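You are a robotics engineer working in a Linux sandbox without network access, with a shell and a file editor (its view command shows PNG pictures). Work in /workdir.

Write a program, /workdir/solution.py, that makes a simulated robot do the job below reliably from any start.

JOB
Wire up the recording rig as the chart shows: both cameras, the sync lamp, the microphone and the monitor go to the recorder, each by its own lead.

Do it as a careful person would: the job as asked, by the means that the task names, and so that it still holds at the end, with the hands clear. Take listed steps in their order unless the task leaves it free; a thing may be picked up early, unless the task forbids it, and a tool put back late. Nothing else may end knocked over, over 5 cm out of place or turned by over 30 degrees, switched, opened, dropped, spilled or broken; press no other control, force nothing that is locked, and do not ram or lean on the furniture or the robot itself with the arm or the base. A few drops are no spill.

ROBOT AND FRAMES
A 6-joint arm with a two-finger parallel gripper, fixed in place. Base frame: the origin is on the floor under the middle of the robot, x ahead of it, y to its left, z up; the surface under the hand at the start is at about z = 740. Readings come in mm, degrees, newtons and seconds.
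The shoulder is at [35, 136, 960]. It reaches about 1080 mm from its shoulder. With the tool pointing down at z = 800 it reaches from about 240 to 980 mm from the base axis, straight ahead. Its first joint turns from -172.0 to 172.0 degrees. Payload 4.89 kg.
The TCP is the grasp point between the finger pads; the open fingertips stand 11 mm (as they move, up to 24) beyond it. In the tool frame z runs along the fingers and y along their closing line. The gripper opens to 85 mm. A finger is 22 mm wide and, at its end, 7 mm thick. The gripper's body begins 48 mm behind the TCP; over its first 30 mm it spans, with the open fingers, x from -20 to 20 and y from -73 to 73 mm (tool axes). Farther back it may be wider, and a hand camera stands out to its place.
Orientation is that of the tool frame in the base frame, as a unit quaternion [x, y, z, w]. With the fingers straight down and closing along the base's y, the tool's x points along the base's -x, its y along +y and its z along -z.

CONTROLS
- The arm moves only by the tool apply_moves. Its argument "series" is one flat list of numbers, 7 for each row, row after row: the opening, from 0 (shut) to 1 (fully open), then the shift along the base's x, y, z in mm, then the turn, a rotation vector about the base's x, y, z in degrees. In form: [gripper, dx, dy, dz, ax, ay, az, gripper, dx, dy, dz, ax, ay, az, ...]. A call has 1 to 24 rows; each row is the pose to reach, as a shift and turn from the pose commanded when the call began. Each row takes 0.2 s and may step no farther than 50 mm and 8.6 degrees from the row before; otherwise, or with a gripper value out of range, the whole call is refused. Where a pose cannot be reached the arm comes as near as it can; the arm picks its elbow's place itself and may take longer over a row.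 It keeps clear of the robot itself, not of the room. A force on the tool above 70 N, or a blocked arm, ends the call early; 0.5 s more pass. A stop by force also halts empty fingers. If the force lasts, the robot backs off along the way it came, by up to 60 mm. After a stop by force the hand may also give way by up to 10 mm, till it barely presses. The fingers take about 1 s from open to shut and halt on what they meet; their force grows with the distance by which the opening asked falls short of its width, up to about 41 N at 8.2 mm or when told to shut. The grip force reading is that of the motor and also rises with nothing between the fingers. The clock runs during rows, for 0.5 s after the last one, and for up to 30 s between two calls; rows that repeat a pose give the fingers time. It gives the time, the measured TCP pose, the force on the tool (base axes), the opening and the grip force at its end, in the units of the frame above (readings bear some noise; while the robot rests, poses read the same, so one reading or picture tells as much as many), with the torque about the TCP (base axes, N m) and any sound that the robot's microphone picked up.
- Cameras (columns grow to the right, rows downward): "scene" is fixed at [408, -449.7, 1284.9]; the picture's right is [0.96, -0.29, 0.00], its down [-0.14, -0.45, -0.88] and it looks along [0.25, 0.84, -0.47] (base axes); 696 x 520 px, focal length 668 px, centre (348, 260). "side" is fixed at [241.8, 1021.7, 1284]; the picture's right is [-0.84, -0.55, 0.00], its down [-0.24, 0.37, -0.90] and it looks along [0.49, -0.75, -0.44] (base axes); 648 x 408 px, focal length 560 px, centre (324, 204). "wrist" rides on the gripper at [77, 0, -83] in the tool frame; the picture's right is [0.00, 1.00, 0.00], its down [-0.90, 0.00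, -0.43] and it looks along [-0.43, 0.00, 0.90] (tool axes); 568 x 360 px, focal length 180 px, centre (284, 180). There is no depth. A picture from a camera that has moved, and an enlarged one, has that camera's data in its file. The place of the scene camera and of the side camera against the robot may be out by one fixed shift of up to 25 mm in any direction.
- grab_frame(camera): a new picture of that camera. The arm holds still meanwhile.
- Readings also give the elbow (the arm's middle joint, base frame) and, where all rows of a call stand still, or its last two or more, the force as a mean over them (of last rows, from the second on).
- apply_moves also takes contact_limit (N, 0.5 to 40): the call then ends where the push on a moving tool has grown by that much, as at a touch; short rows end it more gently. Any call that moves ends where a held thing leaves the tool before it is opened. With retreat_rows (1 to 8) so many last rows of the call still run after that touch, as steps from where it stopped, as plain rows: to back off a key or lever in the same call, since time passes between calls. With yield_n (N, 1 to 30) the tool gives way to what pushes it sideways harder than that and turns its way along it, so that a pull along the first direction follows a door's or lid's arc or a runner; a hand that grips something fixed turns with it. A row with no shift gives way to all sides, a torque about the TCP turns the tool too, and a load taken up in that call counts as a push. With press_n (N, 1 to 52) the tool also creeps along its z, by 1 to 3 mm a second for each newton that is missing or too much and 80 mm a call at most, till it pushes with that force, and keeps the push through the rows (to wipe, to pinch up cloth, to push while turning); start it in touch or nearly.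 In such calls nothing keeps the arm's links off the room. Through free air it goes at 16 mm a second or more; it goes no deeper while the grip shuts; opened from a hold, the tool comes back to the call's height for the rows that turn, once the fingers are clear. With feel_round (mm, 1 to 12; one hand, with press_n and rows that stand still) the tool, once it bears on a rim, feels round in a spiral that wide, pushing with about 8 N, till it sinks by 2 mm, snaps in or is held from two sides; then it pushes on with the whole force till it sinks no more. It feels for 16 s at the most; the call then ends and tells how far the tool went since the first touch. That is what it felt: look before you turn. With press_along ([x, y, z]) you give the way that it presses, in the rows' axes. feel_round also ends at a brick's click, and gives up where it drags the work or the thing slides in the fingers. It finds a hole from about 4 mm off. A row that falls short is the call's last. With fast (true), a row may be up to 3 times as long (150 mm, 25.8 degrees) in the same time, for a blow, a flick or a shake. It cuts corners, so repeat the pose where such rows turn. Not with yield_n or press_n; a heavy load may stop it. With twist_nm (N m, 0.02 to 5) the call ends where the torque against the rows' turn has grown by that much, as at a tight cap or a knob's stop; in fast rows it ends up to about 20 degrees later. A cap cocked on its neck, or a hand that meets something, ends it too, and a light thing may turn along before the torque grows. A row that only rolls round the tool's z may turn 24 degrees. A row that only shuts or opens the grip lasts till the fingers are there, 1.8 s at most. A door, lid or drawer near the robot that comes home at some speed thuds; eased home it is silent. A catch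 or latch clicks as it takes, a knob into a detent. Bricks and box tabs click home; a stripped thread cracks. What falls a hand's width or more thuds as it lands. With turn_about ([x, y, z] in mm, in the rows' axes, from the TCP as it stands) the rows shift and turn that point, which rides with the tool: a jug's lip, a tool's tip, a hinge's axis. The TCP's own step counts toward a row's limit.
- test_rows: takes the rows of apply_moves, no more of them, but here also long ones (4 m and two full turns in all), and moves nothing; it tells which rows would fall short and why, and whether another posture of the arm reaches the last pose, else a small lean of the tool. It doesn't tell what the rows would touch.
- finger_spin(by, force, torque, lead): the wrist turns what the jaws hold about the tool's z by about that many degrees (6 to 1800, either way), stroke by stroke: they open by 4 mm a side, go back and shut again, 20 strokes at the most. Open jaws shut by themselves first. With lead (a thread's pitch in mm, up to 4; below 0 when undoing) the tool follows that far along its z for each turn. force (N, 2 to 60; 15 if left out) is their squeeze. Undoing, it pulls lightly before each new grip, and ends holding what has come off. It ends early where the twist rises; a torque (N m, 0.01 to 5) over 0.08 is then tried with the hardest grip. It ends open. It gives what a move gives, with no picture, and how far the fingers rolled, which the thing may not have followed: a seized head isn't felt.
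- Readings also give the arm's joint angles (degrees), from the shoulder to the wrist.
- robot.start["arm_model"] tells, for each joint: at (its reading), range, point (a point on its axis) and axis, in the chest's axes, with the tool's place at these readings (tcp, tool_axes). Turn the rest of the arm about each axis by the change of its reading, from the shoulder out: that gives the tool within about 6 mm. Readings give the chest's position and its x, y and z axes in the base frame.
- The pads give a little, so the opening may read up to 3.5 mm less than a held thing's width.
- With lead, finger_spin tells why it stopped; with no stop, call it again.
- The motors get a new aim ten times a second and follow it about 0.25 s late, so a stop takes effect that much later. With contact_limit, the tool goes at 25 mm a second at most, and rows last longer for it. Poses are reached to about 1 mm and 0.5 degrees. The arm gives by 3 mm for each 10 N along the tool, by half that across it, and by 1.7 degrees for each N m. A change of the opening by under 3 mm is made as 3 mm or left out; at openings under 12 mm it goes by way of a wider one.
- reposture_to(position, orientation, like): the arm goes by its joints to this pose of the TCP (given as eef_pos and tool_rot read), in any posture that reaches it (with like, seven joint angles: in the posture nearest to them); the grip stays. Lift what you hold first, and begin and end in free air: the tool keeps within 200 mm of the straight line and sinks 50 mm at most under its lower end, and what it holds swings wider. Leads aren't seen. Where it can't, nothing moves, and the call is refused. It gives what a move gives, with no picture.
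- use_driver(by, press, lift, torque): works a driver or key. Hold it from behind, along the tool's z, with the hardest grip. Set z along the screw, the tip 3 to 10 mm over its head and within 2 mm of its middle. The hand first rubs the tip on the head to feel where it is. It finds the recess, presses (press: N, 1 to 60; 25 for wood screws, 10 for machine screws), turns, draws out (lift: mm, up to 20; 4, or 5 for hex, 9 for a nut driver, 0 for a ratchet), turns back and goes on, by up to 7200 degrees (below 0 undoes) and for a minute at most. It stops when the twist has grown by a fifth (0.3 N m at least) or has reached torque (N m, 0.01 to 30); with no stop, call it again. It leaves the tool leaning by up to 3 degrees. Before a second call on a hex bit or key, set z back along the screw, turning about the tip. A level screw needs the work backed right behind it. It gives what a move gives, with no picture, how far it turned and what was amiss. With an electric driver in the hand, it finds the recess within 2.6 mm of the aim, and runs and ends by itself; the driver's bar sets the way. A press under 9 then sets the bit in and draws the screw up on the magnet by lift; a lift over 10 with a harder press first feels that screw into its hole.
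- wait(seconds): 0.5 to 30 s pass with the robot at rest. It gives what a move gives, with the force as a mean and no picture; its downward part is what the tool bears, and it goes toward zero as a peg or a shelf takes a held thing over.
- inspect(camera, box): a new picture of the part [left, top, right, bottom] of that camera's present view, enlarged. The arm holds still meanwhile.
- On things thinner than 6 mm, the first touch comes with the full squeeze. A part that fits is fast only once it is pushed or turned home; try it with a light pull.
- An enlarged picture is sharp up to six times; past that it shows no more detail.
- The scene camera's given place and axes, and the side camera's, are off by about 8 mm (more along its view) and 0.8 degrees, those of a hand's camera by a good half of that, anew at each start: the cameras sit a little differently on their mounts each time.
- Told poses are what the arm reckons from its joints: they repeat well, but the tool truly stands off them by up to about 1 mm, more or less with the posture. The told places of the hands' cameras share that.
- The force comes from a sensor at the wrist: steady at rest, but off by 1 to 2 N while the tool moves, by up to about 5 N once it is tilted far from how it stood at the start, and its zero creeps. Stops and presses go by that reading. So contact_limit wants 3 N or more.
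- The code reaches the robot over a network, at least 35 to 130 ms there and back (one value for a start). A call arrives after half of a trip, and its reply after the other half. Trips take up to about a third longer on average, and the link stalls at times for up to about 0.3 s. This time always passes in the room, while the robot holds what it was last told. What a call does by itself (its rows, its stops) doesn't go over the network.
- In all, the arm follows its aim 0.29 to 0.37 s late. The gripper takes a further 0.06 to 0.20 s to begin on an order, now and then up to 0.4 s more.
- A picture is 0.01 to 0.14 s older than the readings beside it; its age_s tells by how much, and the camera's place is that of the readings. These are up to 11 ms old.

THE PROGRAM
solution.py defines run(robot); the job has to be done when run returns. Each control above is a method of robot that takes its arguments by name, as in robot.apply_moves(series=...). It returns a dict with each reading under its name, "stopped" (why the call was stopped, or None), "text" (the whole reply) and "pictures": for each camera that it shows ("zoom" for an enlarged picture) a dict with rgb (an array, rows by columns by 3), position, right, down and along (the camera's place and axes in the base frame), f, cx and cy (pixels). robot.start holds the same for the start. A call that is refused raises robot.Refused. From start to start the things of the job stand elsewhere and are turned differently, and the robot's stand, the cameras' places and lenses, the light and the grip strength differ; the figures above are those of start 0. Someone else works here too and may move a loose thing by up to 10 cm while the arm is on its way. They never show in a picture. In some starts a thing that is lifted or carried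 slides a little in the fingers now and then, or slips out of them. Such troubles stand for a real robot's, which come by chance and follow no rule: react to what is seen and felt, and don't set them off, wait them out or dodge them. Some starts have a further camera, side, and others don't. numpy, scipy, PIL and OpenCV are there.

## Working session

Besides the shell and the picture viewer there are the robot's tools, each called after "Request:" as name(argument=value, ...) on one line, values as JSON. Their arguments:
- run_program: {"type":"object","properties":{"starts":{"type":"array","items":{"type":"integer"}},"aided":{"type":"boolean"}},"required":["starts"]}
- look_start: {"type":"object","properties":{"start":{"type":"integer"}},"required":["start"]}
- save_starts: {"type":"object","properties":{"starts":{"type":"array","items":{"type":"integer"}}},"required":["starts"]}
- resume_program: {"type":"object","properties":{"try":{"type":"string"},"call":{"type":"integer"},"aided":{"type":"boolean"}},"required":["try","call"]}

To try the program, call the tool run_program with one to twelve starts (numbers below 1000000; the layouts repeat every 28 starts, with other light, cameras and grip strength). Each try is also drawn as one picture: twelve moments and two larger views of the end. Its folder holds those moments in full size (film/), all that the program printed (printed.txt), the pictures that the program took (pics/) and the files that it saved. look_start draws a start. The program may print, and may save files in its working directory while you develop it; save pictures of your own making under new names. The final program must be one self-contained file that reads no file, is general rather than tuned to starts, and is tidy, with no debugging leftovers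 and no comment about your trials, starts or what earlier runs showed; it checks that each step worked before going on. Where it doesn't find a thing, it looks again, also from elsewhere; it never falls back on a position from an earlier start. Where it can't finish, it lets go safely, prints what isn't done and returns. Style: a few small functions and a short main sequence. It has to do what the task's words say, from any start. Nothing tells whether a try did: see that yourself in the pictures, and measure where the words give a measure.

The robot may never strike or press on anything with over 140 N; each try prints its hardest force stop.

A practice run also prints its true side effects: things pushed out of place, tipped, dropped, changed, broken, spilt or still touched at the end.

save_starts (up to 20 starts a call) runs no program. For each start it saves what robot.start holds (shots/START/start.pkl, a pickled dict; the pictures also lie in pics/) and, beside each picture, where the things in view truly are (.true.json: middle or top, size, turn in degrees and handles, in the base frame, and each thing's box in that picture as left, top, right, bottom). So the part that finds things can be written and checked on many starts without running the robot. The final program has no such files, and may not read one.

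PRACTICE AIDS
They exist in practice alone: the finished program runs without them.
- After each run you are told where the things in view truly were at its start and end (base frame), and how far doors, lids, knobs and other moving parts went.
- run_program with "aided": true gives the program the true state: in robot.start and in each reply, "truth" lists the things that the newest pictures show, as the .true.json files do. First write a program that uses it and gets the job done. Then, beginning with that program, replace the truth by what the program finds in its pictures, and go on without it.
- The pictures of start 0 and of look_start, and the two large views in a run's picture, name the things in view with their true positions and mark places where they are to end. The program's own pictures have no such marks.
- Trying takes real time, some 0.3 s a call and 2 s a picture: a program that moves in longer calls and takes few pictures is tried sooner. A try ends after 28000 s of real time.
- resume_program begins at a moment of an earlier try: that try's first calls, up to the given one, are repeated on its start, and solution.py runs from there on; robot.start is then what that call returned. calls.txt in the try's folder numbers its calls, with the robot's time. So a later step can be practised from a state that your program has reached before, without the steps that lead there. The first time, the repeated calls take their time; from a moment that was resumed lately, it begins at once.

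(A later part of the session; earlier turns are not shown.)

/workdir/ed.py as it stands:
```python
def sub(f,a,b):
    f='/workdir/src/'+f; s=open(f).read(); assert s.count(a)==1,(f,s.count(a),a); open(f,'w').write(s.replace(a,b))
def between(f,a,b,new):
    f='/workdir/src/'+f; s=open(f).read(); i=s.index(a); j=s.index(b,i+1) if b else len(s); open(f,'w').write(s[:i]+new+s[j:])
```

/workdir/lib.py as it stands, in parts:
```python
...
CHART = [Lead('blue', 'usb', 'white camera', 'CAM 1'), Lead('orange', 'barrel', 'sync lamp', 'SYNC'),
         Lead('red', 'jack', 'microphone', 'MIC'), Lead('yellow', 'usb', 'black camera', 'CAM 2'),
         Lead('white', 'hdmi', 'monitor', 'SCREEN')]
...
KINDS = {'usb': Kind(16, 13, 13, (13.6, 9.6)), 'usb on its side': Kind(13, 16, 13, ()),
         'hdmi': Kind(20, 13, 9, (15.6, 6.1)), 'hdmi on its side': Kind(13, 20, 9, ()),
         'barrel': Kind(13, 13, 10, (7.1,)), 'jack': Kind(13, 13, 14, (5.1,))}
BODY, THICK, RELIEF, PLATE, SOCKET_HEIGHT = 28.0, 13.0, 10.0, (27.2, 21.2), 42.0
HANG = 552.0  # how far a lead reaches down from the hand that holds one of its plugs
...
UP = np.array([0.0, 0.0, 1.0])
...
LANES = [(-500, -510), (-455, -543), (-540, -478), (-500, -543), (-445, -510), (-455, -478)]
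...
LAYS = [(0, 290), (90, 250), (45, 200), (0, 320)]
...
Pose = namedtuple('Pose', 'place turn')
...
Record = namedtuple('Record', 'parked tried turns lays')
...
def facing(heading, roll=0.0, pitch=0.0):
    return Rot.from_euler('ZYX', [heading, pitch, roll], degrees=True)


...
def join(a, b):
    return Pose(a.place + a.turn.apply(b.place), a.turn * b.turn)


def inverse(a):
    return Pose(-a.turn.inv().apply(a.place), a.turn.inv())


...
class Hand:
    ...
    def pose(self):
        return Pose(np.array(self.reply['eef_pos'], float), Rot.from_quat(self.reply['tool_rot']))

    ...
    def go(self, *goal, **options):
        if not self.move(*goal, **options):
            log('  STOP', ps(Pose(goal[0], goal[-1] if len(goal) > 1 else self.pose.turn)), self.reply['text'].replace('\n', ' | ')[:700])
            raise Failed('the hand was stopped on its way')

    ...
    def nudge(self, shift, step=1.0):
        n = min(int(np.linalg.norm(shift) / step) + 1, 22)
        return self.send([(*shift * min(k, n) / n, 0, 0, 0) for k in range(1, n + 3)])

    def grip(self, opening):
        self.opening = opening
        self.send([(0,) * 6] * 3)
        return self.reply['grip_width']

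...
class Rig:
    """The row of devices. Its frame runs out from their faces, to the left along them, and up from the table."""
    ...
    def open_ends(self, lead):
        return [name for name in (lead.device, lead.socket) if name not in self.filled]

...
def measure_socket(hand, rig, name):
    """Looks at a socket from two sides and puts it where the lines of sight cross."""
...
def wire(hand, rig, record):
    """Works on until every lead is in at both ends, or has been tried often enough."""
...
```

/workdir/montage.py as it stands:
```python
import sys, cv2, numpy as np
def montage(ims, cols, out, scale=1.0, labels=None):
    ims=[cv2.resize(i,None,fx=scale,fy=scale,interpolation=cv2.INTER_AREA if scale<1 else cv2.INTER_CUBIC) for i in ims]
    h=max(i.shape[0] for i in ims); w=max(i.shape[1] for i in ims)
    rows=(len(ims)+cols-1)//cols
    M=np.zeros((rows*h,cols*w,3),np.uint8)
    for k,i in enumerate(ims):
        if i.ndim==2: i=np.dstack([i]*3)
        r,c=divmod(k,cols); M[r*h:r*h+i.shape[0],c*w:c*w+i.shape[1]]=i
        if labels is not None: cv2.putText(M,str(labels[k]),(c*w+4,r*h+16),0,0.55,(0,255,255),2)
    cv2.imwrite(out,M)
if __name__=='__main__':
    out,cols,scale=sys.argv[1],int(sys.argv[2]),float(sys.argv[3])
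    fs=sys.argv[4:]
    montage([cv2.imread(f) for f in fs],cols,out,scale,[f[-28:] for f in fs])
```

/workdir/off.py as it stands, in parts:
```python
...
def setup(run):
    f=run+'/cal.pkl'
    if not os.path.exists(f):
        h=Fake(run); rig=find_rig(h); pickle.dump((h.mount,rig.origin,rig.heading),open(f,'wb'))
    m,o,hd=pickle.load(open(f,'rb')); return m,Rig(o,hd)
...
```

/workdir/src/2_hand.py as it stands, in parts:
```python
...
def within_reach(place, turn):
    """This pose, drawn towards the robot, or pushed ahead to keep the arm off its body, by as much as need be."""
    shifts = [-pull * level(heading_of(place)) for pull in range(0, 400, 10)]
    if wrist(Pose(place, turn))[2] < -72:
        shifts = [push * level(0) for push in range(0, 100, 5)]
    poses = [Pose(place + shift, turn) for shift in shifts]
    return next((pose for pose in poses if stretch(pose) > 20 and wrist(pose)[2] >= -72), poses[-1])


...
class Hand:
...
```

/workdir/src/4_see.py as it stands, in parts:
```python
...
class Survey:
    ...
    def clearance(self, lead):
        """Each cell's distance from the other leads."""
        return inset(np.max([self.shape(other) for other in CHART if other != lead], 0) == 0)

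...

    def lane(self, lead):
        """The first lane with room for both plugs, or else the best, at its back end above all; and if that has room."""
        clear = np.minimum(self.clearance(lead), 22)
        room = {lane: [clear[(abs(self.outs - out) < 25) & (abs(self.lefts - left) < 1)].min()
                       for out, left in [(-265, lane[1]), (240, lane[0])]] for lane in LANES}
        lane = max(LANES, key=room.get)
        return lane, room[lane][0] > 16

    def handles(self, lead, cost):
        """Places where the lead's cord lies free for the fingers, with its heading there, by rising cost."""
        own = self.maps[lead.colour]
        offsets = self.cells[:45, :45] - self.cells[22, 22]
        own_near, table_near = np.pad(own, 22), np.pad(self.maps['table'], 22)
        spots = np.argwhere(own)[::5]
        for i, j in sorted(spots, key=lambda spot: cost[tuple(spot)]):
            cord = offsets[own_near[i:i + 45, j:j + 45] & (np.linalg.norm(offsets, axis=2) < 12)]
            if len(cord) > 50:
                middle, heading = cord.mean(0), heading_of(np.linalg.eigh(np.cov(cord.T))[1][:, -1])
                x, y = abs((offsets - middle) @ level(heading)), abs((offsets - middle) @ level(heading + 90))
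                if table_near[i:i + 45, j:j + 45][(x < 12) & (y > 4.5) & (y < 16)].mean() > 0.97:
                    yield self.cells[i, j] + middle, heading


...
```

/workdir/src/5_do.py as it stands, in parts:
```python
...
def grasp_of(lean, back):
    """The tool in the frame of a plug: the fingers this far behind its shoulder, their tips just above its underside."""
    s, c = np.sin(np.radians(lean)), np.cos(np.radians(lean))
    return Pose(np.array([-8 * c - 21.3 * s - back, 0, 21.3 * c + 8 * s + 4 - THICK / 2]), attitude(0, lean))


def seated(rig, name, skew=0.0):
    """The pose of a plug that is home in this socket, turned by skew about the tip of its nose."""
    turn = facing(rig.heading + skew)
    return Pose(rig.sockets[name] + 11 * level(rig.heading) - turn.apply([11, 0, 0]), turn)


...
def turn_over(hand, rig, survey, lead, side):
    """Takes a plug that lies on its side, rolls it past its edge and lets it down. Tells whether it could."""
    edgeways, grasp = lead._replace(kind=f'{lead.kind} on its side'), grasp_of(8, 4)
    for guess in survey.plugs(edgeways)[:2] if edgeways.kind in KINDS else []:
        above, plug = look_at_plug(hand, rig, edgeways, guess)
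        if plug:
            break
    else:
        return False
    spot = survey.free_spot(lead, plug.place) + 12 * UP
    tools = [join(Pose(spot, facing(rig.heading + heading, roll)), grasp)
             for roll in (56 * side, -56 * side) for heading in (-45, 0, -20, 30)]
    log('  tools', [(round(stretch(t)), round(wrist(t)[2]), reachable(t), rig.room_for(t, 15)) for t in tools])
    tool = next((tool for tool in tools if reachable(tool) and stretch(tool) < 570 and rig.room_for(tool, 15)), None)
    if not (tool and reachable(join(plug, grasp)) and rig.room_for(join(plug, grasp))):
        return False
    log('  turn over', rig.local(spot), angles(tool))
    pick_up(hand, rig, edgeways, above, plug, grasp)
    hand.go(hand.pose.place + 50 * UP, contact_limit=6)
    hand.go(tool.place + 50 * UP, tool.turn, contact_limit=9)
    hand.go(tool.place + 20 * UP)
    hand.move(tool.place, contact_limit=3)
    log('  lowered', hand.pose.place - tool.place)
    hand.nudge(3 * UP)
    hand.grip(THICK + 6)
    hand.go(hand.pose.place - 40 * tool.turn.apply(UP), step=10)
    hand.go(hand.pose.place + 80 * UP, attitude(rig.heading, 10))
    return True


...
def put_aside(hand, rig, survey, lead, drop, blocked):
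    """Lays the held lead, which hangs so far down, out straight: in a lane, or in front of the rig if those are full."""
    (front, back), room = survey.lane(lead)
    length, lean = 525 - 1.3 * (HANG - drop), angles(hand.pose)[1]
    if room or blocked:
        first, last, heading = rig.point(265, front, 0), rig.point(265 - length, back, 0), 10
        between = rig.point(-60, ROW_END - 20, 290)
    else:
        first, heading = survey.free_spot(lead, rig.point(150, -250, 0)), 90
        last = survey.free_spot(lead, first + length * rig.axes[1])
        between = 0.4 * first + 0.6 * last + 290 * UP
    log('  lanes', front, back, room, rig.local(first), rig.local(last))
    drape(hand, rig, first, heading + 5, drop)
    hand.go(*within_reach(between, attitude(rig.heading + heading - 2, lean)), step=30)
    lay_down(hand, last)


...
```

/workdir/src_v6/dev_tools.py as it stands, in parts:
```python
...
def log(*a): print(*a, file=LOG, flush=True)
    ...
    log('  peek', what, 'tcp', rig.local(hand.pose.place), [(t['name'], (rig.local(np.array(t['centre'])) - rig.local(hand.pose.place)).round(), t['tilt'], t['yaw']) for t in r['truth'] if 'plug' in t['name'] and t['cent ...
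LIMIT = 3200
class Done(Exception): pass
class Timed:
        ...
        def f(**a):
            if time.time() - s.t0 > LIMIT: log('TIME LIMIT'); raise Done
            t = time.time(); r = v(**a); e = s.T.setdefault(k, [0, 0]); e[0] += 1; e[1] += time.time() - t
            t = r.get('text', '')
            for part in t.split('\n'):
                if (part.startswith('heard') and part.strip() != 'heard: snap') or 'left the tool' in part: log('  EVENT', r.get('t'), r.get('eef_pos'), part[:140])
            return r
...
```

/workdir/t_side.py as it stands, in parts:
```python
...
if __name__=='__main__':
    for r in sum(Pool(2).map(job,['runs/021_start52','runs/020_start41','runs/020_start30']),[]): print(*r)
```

Request:
run_program(starts=[24], aided=true)

```text
start 24: the program ran to its end; ended at 11 s after 25 calls; force stops 0; side effects: none; picture: runs/025_start24/film.png
truly, at the start (base frame, mm): blue lead middle [606.0, -20.0, 743.0]; blue plug middle [581.0, 122.0, 746.0], turned 11.0 degrees; blue plug middle [621.0, 129.0, 746.0], turned 11.0 degrees; orange lead middle [437.0, 424.0, 743.0]; orange plug middle [494.0, 288.0, 746.0], turned -154.0 degrees; orange plug middle [527.0, 311.0, 746.0], turned -150.0 degrees; red lead middle [418.0, 22.0, 743.0]; red plug middle [452.0, 167.0, 746.0], turned -21.0 degrees; red plug middle [490.0, 153.0, 746.0], turned -21.0 degrees; white lead middle [394.0, 462.0, 745.0]; white plug middle [396.0, 322.0, 746.0], turned -167.0 degrees; white plug middle [423.0, 314.0, 746.0], turned -175.0 degrees; yellow lead middle [576.0, 556.0, 743.0]; yellow plug middle [537.0, 413.0, 746.0], turned 173.0 degrees; yellow plug middle [577.0, 408.0, 746.0], turned 173.0 degrees
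truly, at the end (base frame, mm): blue lead middle [606.0, -20.0, 743.0]; blue plug middle [581.0, 122.0, 746.0], turned 11.0 degrees; blue plug middle [621.0, 129.0, 746.0], turned 11.0 degrees; orange lead middle [437.0, 424.0, 743.0]; orange plug middle [494.0, 288.0, 746.0], turned -154.0 degrees; orange plug middle [527.0, 311.0, 746.0], turned -150.0 degrees; red lead middle [418.0, 22.0, 743.0]; red plug middle [452.0, 167.0, 746.0], turned -21.0 degrees; red plug middle [490.0, 153.0, 746.0], turned -21.0 degrees; white lead middle [394.0, 462.0, 745.0]; white plug middle [396.0, 322.0, 746.0], turned -167.0 degrees; white plug middle [423.0, 314.0, 746.0], turned -175.0 degrees; yellow lead middle [576.0, 556.0, 743.0]; yellow plug middle [537.0, 413.0, 746.0], turned 173.0 degrees; yellow plug middle [577.0, 408.0, 746.0], turned 173.0 degrees
ery row is in reach
50 1352 -175 fails at x 360 swing -93 wrist [ 181. -223. 1508.] stretch 222 would fall short: row 21, 22, 23, 24 (row 21: the arm would meet the r
50 1352 -220 fails at x 410 swing -82 wrist [ 231. -268. 1508.] stretch 223 would fall short: row 16, 17, 18, 19, 20, 21, 22, 23, 24 (row 16: the 
50 1352 -260 fails at x 420 swing -82 wrist [ 241. -308. 1508.] stretch 210 would fall short: row 15, 16, 17, 18, 19, 20, 21, 22, 23, 24 (row 15: 
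50 1290 -130 all ok every row is in reach
50 1290 -175 fails at x 350 swing -96 wrist [ 171. -223. 1446.] stretch 279 would fall short: row 22, 23, 24 (row 22: the arm would meet the robot
50 1290 -220 fails at x 370 swing -91 wrist [ 191. -268. 1446.] stretch 273 would fall short: row 20, 21, 22, 23, 24 (row 20: the arm would meet t
50 1290 -260 fails at x 380 swing -89 wrist [ 201. -308. 1446.] stretch 261 would fall short: row 19, 20, 21, 22, 23, 24 (row 19: the arm would me
40 1352 -130 all ok every row is in reach
40 1352 -175 all ok every row is in reach
40 1352 -220 fails at x 370 swing -84 wrist [ 220. -260. 1537.] stretch 200 would fall short: row 20, 21, 22, 23, 24 (row 20: the arm would meet t
40 1352 -260 fails at x 400 swing -80 wrist [ 250. -300. 1537.] stretch 189 would fall short: row 17, 18, 19, 20, 21, 22, 23, 24 (row 17: the arm 
68 1352 -130 fails at x 390 swing -97 wrist [ 173. -188. 1443.] stretch 258 would fall short: row 18, 19, 20, 21, 22, 23, 24 (row 18: the arm woul
68 1352 -175 fails at x 410 swing -90 wrist [ 193. -233. 1443.] stretch 260 would fall short: row 16, 17, 18, 19, 20, 21, 22, 23, 24 (row 16: the 
68 1352 -220 fails at x 430 swing -86 wrist [ 213. -278. 1443.] stretch 255 would fall short: row 14, 15, 16, 17, 18, 19, 20, 21, 22, 23, 24 (row 
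68 1352 -260 fails at x 430 swing -87 wrist [ 213. -318. 1443.] stretch 239 would fall short: row 14, 15, 16, 17, 18, 19, 20, 21, 22, 23, 24 (row 
68 1290 -130 fails at x 330 swing -117 wrist [ 113. -188. 1381.] stretch 302 would fall short: row 24 (row 24: the arm would meet the robot's body;
68 1290 -175 fails at x 360 swing -103 wrist [ 143. -233. 1381.] stretch 300 would fall short: row 21, 22, 23, 24 (row 21: the arm would meet the r
68 1290 -220 fails at x 370 swing -99 wrist [ 153. -278. 1381.] stretch 290 would fall short: row 20, 21, 22, 23, 24 (row 20: the arm would meet t
68 1290 -260 fails at x 370 swing -98 wrist [ 153. -318. 1381.] stretch 276 would fall short: row 20, 21, 22, 23, 24 (row 20: the arm would meet t
```

```bash
cd /workdir && sed -i 's/\[2\] < -72:/[2] < -75:/; s/wrist(pose)\[2\] >= -72/wrist(pose)[2] >= -75/' src/2_hand.py && grep -n "75" src/2_hand.py && python3 - <<'E'
from off import *
m,rig=setup('runs/021_start52')
open('src/exp9.py','w').write('CFG = '+repr((m.tolist(),rig.origin.tolist(),float(rig.heading)))+'''
fresh_run = run
def run(robot):
    if 'wrist' in robot.start.get('pictures', {}): return fresh_run(robot)
    global LIMIT; LIMIT = 1500
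    m, o, h = CFG
    robot = Timed(robot); robot.start = {**robot.wait(seconds=0.5), 'pictures': robot.grab_frame(camera='wrist')['pictures']}
    hand, rig, L = Hand(robot), Rig(np.array(o), h), {l.colour: l for l in CHART}
    hand.mount, rig.filled = np.array(m), {'CAM 2', 'SYNC', 'sync lamp'}
    for n in ('black camera', 'monitor', 'microphone', 'white camera'): rig.sockets[n] = measure_socket(hand, rig, n)
    try: wire(hand, rig, Record([L['red'], L['blue'], L['white']], [], Counter(), Counter()))
    except Done: pass
''')
E
sh mk.sh exp9
```

```text
55:    if wrist(Pose(place, turn))[2] < -75:
58:    return next((pose for pose in poses if stretch(pose) > 20 and wrist(pose)[2] >= -75), poses[-1])
```

Request:
resume_program(try="021_start52", call=597)

```text
start 52: the program ran to its end; ended at 2559 s after 601 calls; force stops 0; side effects: none; picture: runs/026_start52/film.png
truly, at the start (base frame, mm): blue lead middle [606.0, -20.0, 743.0]; blue plug middle [581.0, 122.0, 746.0], turned 11.0 degrees; blue plug middle [621.0, 129.0, 746.0], turned 11.0 degrees; orange lead middle [437.0, 424.0, 743.0]; orange plug middle [494.0, 288.0, 746.0], turned -154.0 degrees; orange plug middle [527.0, 311.0, 746.0], turned -150.0 degrees; red lead middle [418.0, 22.0, 743.0]; red plug middle [452.0, 167.0, 746.0], turned -21.0 degrees; red plug middle [490.0, 153.0, 746.0], turned -21.0 degrees; white lead middle [394.0, 462.0, 745.0]; white plug middle [396.0, 322.0, 746.0], turned -167.0 degrees; white plug middle [423.0, 314.0, 746.0], turned -175.0 degrees; yellow lead middle [576.0, 556.0, 743.0]; yellow plug middle [537.0, 413.0, 746.0], turned 173.0 degrees; yellow plug middle [577.0, 408.0, 746.0], turned 173.0 degrees
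truly, at the end (base frame, mm): blue lead middle [509.0, 513.0, 762.0]; blue plug middle [637.0, 385.0, 782.0], turned 90.0 degrees; blue plug middle [637.0, 655.0, 782.0], turned 91.0 degrees; orange lead middle [514.0, 443.0, 773.0]; orange plug middle [635.0, 560.0, 782.0], turned -90.0 degrees; orange plug middle [635.0, 339.0, 783.0], turned 90.0 degrees; red lead middle [509.0, 402.0, 774.0]; red plug middle [638.0, 293.0, 782.0], turned 90.0 degrees; red plug middle [637.0, 470.0, 782.0], turned -90.0 degrees; white lead middle [505.0, 137.0, 755.0]; white plug middle [635.0, 25.0, 782.0], turned -91.0 degrees; white plug middle [635.0, 201.0, 783.0], turned -89.0 degrees; yellow lead middle [512.0, 19.0, 757.0]; yellow plug middle [637.0, 155.0, 782.0], turned -90.0 degrees; yellow plug middle [637.0, -115.0, 781.0], turned 90.0 degrees; wiring chart middle [896.0, 278.0, 903.0], turned -95.0 degrees
white lead: something lies under the fingers
white lead: something lies under the fingers
white lead: something lies under the fingers
```

```bash
cd /workdir; python3 lg.py 026_start52 | grep -v "^ seen" | cut -c1-230; python3 - <<'E'
from montage import montage
import cv2,glob
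fs=sorted(glob.glob('runs/026_start52/map*.png'))[:12]
montage([cv2.imread(f) for f in fs],3,'/workdir/v1.png',0.42,[f[-6:-4] for f in fs])
E
for s in 49 51 54 55 58 59 63 69 75 128; do echo == $s; grep -E "FAILED|EVENT|unplugged|cord at|TIME|feel|behind|spread|COVERED|MISSED|lanes" runs/021_start$s/log.txt | cut -c1-60 | tr '\n' '|'; echo; done
```

```text
 free [yellow] {}
yellow ['black camera'] t 1363.1 map00
 look 0.43 [208.5 -352.2 6.5] [-111 0 0]
 look 0.23 [252.8 -154 6.5] [-59 0 0]
 look 0.83 [208.7 -352.3 8] [-111 0 0]
 tools [(356, -3, np.True_, False), (521, 0, np.True_, True), (455, 0, np.True_, True), (580, -12, np.True_, True), (625, -65, np.True_, True), (421, -54, np.True_, True), (509, -60, np.True_, True), (317, -44, np.True_, True)]
 turn over [161 -352 12] [0.1 8 -56] | refit 0.76 [208.5 -352.5 7.9] [-111 -2 -2]
 short 0.3 | grip 12.7
 lowered [0.6 0.6 1.8]
 EVENT 1410.8 [467.7, -33.0, 869.7] heard: thud
 free [yellow] {}
yellow ['black camera'] t 1424.2 map01
 look 0.82 [141.6 -339.9 6.5] [-47 0 0] | refit 0.67 [142.1 -340.3 10] [-49 -8 -1]
 short 0.1 | grip 16.0 | held 0.57 [-2.4 0.4 0.4] [0.5 -6.4 0] | push..5.4:15(1) 2.2:9(1)S
white ['monitor', 'SCREEN'] t 1500.4 map02
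 look 0.83 [-254.4 -493.3 6.5] [23 0 0] | refit 0.77 [-254.2 -493.6 6.2] [23 8 1]
 spread 7.4
 short 6.8
 FAILED something lies under the fingers G [-233.1 -503.1 32.9]
white ['monitor', 'SCREEN'] t 1566.9 map03
 look 0.8 [229.9 -475.1 6.5] [-177 0 0] | refit 0.7 [229.9 -475.2 6.6] [-177 0 0]
 spread 7.4
 short 7.3
 FAILED something lies under the fingers G [206.4 -474.3 33.8]
white ['monitor', 'SCREEN'] t 1635.4 map04
 look 0.3 [212.7 -474.2 6.5] [2 0 0]
 look 0.3 [237 -480.1 6.5] [-158 0 0]
 cord at [158.9 -472.9 5] 180 71
 lanes -500 -510 True [265 -500 0] [-186.9 -510 0] | draped at [265 -500 0] 0
white ['monitor', 'SCREEN'] t 1737.3 map05
 look 0.81 [250.1 -492.3 6.5] [178 0 0] | refit 0.67 [250.5 -492.2 6.8] [178 5 0]
 spread 6.9
 short 6.8
 FAILED something lies under the fingers G [227.7 -492.4 33.5]
white ['monitor', 'SCREEN'] t 1808.6 map06
 look 0.82 [-236.6 -466.8 6.5] [56 0 0] | refit 0.76 [-236.8 -466.7 7.2] [56 4 5]
 short 0.3 | grip 20.0 | draped at [204 -385 0] 0 | held 0.55 [0.1 0.3 0.9] [1.7 3.9 0] | push 8.5:3(1) 8.4:6(1) 8.3:12(1)
 feel True -1.5 [-8.6 0.1 1.3] t: 1923.6
 free [white] {}
white ['monitor'] t 1942.5 map07
 look 0.82 [219.7 -362.1 6.5] [-69 0 0] | refit 0.73 [219.7 -362.3 6.5] [-68 4 1]
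 short 0.3 | grip 20.0 | held 0.58 [0.1 0 0.5] [1 3.1 0] | push..3.3:16(2) 0.5:9(1)S
blue ['white camera', 'CAM 1'] t 2016.8 map08
 look 0.76 [245.6 -448.3 6.5] [-179 0 0] | refit 0.7 [246.8 -448.3 6.6] [-179 1 0]
 short 0.2 | grip 16.0
 lanes -540 -478 True [265 -540 0] [-260 -478 0] | draped at [265 -540 0] 0
blue ['white camera', 'CAM 1'] t 2123.6 map09
 look 0.82 [-300.9 -489.4 6.5] [22 0 0] | refit 0.64 [-301.9 -489.4 5.5] [22 1 0]
 short 0.8 | grip 16.0 | draped at [202 61 0] 0 | held 0.61 [2.9 -1 0.4] [0.2 0.5 0] | push..0.7:13(1) -3.5:9(0)S
 free [blue] {}
blue ['CAM 1'] t 2271.9 map10
 look 0.84 [197.4 74.3 6.5] [-78 0 0] | refit 0.67 [196.9 73.8 6] [-78 0 -1]
 short 0.1 | grip 16.0 | held 0.6 [0.2 -1.1 0.1] [0.2 0.6 0.1] | push..1.9:15(2) -1.6:9(1)S
red ['microphone', 'MIC'] t 2351.9 map11
 look 0.79 [262.4 -516.2 6.5] [178 0 0] | refit 0.72 [262.5 -516.3 6.8] [178 -1 -6]
 short 0.1 | grip 12.7 | draped at [202 4 0] 0 | held 0.62 [0.3 0.9 0.6] [0.6 -1.6 0] | push..4.0:13(2) 0.4:9(1)S
 free [red] {}
red ['MIC'] t 2489.3 map12
 look 0.84 [194.6 -2.4 6.5] [-84 0 0] | refit 0.69 [194.3 -2.7 6.1] [-84 -2 0]
 short 0.6 | grip 12.7 | held 0.64 [1.1 0.7 0.3] [0.2 -2 0] | push..1.4:15(2) -2.5:8(0)S
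== 49
  lanes -500 -510|  lanes -500 -543|  lanes -540 -478|TIME real 1728 cpu 61 {'apply_moves': (600, 1550), 'inspect'|
== 51
  lanes -500 -510|  lanes -455 -543|  lanes -540 -478|TIME real 1607 cpu 58 {'apply_moves': (542, 1435), 'inspect'|
== 54
  lanes -500 -510|  lanes -540 -478|  spread 3.7|  FAILED something lies under the fingers stopped in row 3: |TIME real 1449 cpu 58 {'apply_moves': (530, 1273), 'inspect'|
== 55
  lanes -500 -510|  lanes -455 -543|  lanes -540 -478|TIME real 1585 cpu 58 {'apply_moves': (552, 1419), 'inspect'|
== 58
  lanes -500 -510|  lanes -500 -543|  FAILED something lies under the fingers stopped in row 1: |TIME real 1489 cpu 58 {'apply_moves': (545, 1322), 'inspect'|
== 59
  spread 6.1|  lanes -500 -510|  lanes -455 -543|  spread 4.6|  FAILED something lies under the fingers stopped in row 3: |  lanes -540 -478|  spread 5.4|TIME real 1646 cpu 62 {'apply_moves': (586, 1466), 'inspect'|
== 63
  lanes -500 -510|  lanes -500 -543|TIME real 1492 cpu 53 {'apply_moves': (509, 1330), 'inspect'|
== 69
  lanes -500 -510|  lanes -455 -543|  EVENT 414.7 [597.5, 255.9, 801.7] heard: pop|  unplugged CAM 2 16.1 True|TIME real 1599 cpu 58 {'apply_moves': (558, 1428), 'inspect'|
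== 75
  lanes -500 -510|  lanes -455 -543|TIME real 1460 cpu 53 {'apply_moves': (519, 1302), 'inspect'|
== 128
  lanes -500 -510|  lanes -455 -543|  lanes -540 -478|  behind 16 7.7|TIME real 1653 cpu 58 {'apply_moves': (557, 1484), 'inspect'|
```

View /workdir/v1.png

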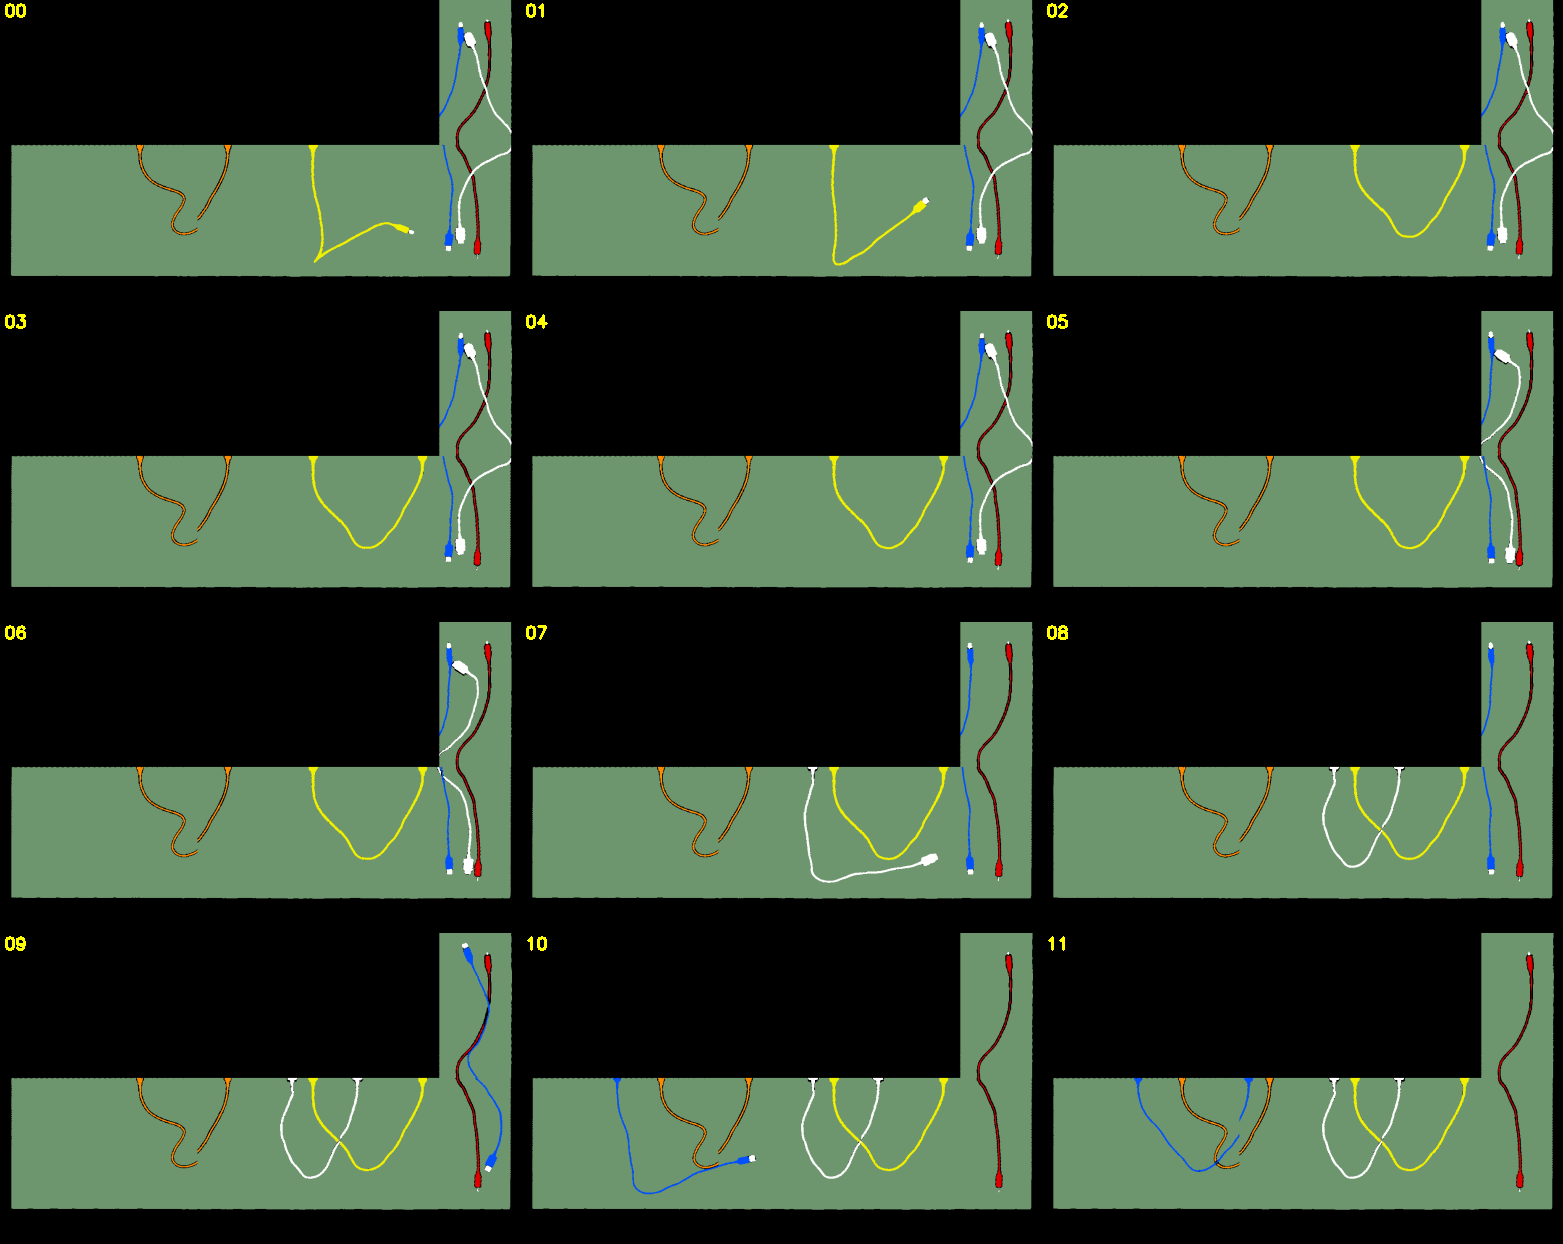

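```bash
cd /workdir && python3 lg.py 021_start69 | grep -v "^ seen" | cut -c1-200 | sed -n 10,22p; python3 - <<'E'
from ed import *
sub('5_do.py',"""    edgeways, grasp = lead._replace(kind=f'{lead.kind} on its side'), grasp_of(8, 4)
""","""    edgeways = lead._replace(kind=f'{lead.kind} on its side')
    grasp = join(Pose(2.5 * UP, facing(0)), grasp_of(4, 4))
""")
sub('5_do.py',"plug.place) + 12 * UP","plug.place) + 9 * UP")
sub('5_do.py',"for heading in (-45, 0, -20, 30)]","for heading in (0, -20, -45, 30)]")
sub('5_do.py',"""    hand.nudge(3 * UP)
    hand.grip(THICK + 6)
    hand.go(hand.pose.place - 40 * tool.turn.apply(UP), step=10)
""","""    hand.nudge(6 * UP)
    hand.grip(THICK + 12)
    hand.go(hand.pose.place - tool.turn.apply(UP) * [40, 40, 8], step=6)
""")
between('4_see.py',"    def lane(","    def handles(",'''    def lane(self, lead):
        """The first lane with room for both plugs, or else the best, at its back end above all; and if that has room."""
        clear = np.minimum(self.clearance(lead), 22)
        room = {lane: [clear[(abs(self.outs - out) < 25) & (abs(self.lefts - left) < 1)].min()
                       for out, left in [(-265, lane[1]), (240, lane[0])]] for lane in LANES}
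        lane = max(LANES, key=room.get)
        return lane, room[lane][0] > KINDS[lead.kind].width / 2 + 10

''')
sub('5_do.py','''    """Lays the held lead, which hangs so far down, out straight: in a lane, or in front of the rig if those are full."""''','''    """Lays the held lead, which hangs so far down, out straight: in a lane, or in front of the rig if it needs room."""''')
sub('5_do.py',"    if room or blocked:","    if blocked or room and drop == HANG:")
E
cat > src/exp10.py <<'E'
fresh_run, real_take, real_plug_in = run, take_plug, plug_in
def run(robot):
    global take_plug, plug_in
    mode = int(round(robot.start['eef_pos'][0] * 10) + round(robot.start['eef_pos'][1] * 10)) % 2
    deny = [{'white', 'red'}, {'blue'}][mode]; miss = [{'yellow'}, set()][mode]
    if mode: LAYS[0] = (90, 290)
    log('MODE', mode)
    def take_plug(hand, rig, survey, lead, name, tried):
        if name and lead.colour in deny and len(rig.open_ends(lead)) == 2:
            deny.remove(lead.colour); log('  DENIED'); return None, False
        return real_take(hand, rig, survey, lead, name, tried)
    def plug_in(hand, rig, lead, held, name):
        if lead.colour in miss:
            miss.remove(lead.colour); log('  FORCED MISS')
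            tool = join(seated(rig, name), inverse(held))
            hand.go(tool.place + 110 * rig.axes[0] + 60 * UP, tool.turn); hand.go(tool.place + 30 * rig.axes[0]); return False
        return real_plug_in(hand, rig, lead, held, name)
    fresh_run(robot)
E
sed -i 's/^LIMIT = 3200/LIMIT = 2900/' src/dev_tools.py; sh mk.sh exp10; sed -n '/^def turn_over/,/^def choose(/p' src/5_do.py
```

```text
 short 0.0 | grip 16.1
 lanes -455 -543 | draped at [265 -455 0] 0
 free [orange, yellow] {y/w: 97, w/o: 4, w/y: 37}
yellow ['black camera', 'CAM 2'] t 260.5 map02
 look 0.84 [132.1 149.3 6.5] [-101 0 0] | refit 0.69 [131.9 149.1 6] [-101 0 -1]
 short 0.1 | grip 16.1 | draped at [190 -384 0] 0 | held 0.51 [0.2 0.9 0.3] [0.9 0.5 0] | push..5.6:13(1) 2.2:9(1)S
 free [yellow] {w/o: 7}
yellow ['black camera'] t 392.0 map03
 look 0.45 [195.5 -356.1 6.5] [-71 0 0]
 look 0.22 [50.5 -120.9 6.5] [-5 0 0]
 EVENT 414.7 [597.5, 255.9, 801.7] heard: pop
 unplugged CAM 2 16.1 True | held 0.55 [-2.2 0.7 0.4] [0.1 0.1 0.3] | draped at [150 -320 0] 90 | held 0.55 [0.2 0.1 0.3] [0.5 0.3 0.1] | push..5.1:14(1) 1.6:8(0)S
 free [yellow] {w/o: 4}
def turn_over(hand, rig, survey, lead, side):
    """Takes a plug that lies on its side, rolls it past its edge and lets it down. Tells whether it could."""
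    edgeways = lead._replace(kind=f'{lead.kind} on its side')
    grasp = join(Pose(2.5 * UP, facing(0)), grasp_of(4, 4))
    for guess in survey.plugs(edgeways)[:2] if edgeways.kind in KINDS else []:
        above, plug = look_at_plug(hand, rig, edgeways, guess)
        if plug:
            break
    else:
        return False
    spot = survey.free_spot(lead, plug.place) + 9 * UP
    tools = [join(Pose(spot, facing(rig.heading + heading, roll)), grasp)
             for roll in (56 * side, -56 * side) for heading in (0, -20, -45, 30)]
    log('  tools', [(round(stretch(t)), round(wrist(t)[2]), reachable(t), rig.room_for(t, 15)) for t in tools])
    tool = next((tool for tool in tools if reachable(tool) and stretch(tool) < 570 and rig.room_for(tool, 15)), None)
    if not (tool and reachable(join(plug, grasp)) and rig.room_for(join(plug, grasp))):
        return False
    log('  turn over', rig.local(spot), angles(tool))
    pick_up(hand, rig, edgeways, above, plug, grasp)
    hand.go(hand.pose.place + 50 * UP, contact_limit=6)
    hand.go(tool.place + 50 * UP, tool.turn, contact_limit=9)
    hand.go(tool.place + 20 * UP)
    hand.move(tool.place, contact_limit=3)
    log('  lowered', hand.pose.place - tool.place)
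    hand.nudge(6 * UP)
    hand.grip(THICK + 12)
    hand.go(hand.pose.place - tool.turn.apply(UP) * [40, 40, 8], step=6)
    hand.go(hand.pose.place + 80 * UP, attitude(rig.heading, 10))
    return True


def choose(rig, survey, leads, parked):
```

```bash
cd /workdir && sed -i 's/join(Pose(2.5 \* UP, facing(0)), grasp_of(4, 4))/join(Pose(5 * UP, facing(0)), grasp_of(4, 4))/' src/5_do.py && sh mk.sh exp10
```

```text
(no output)
```

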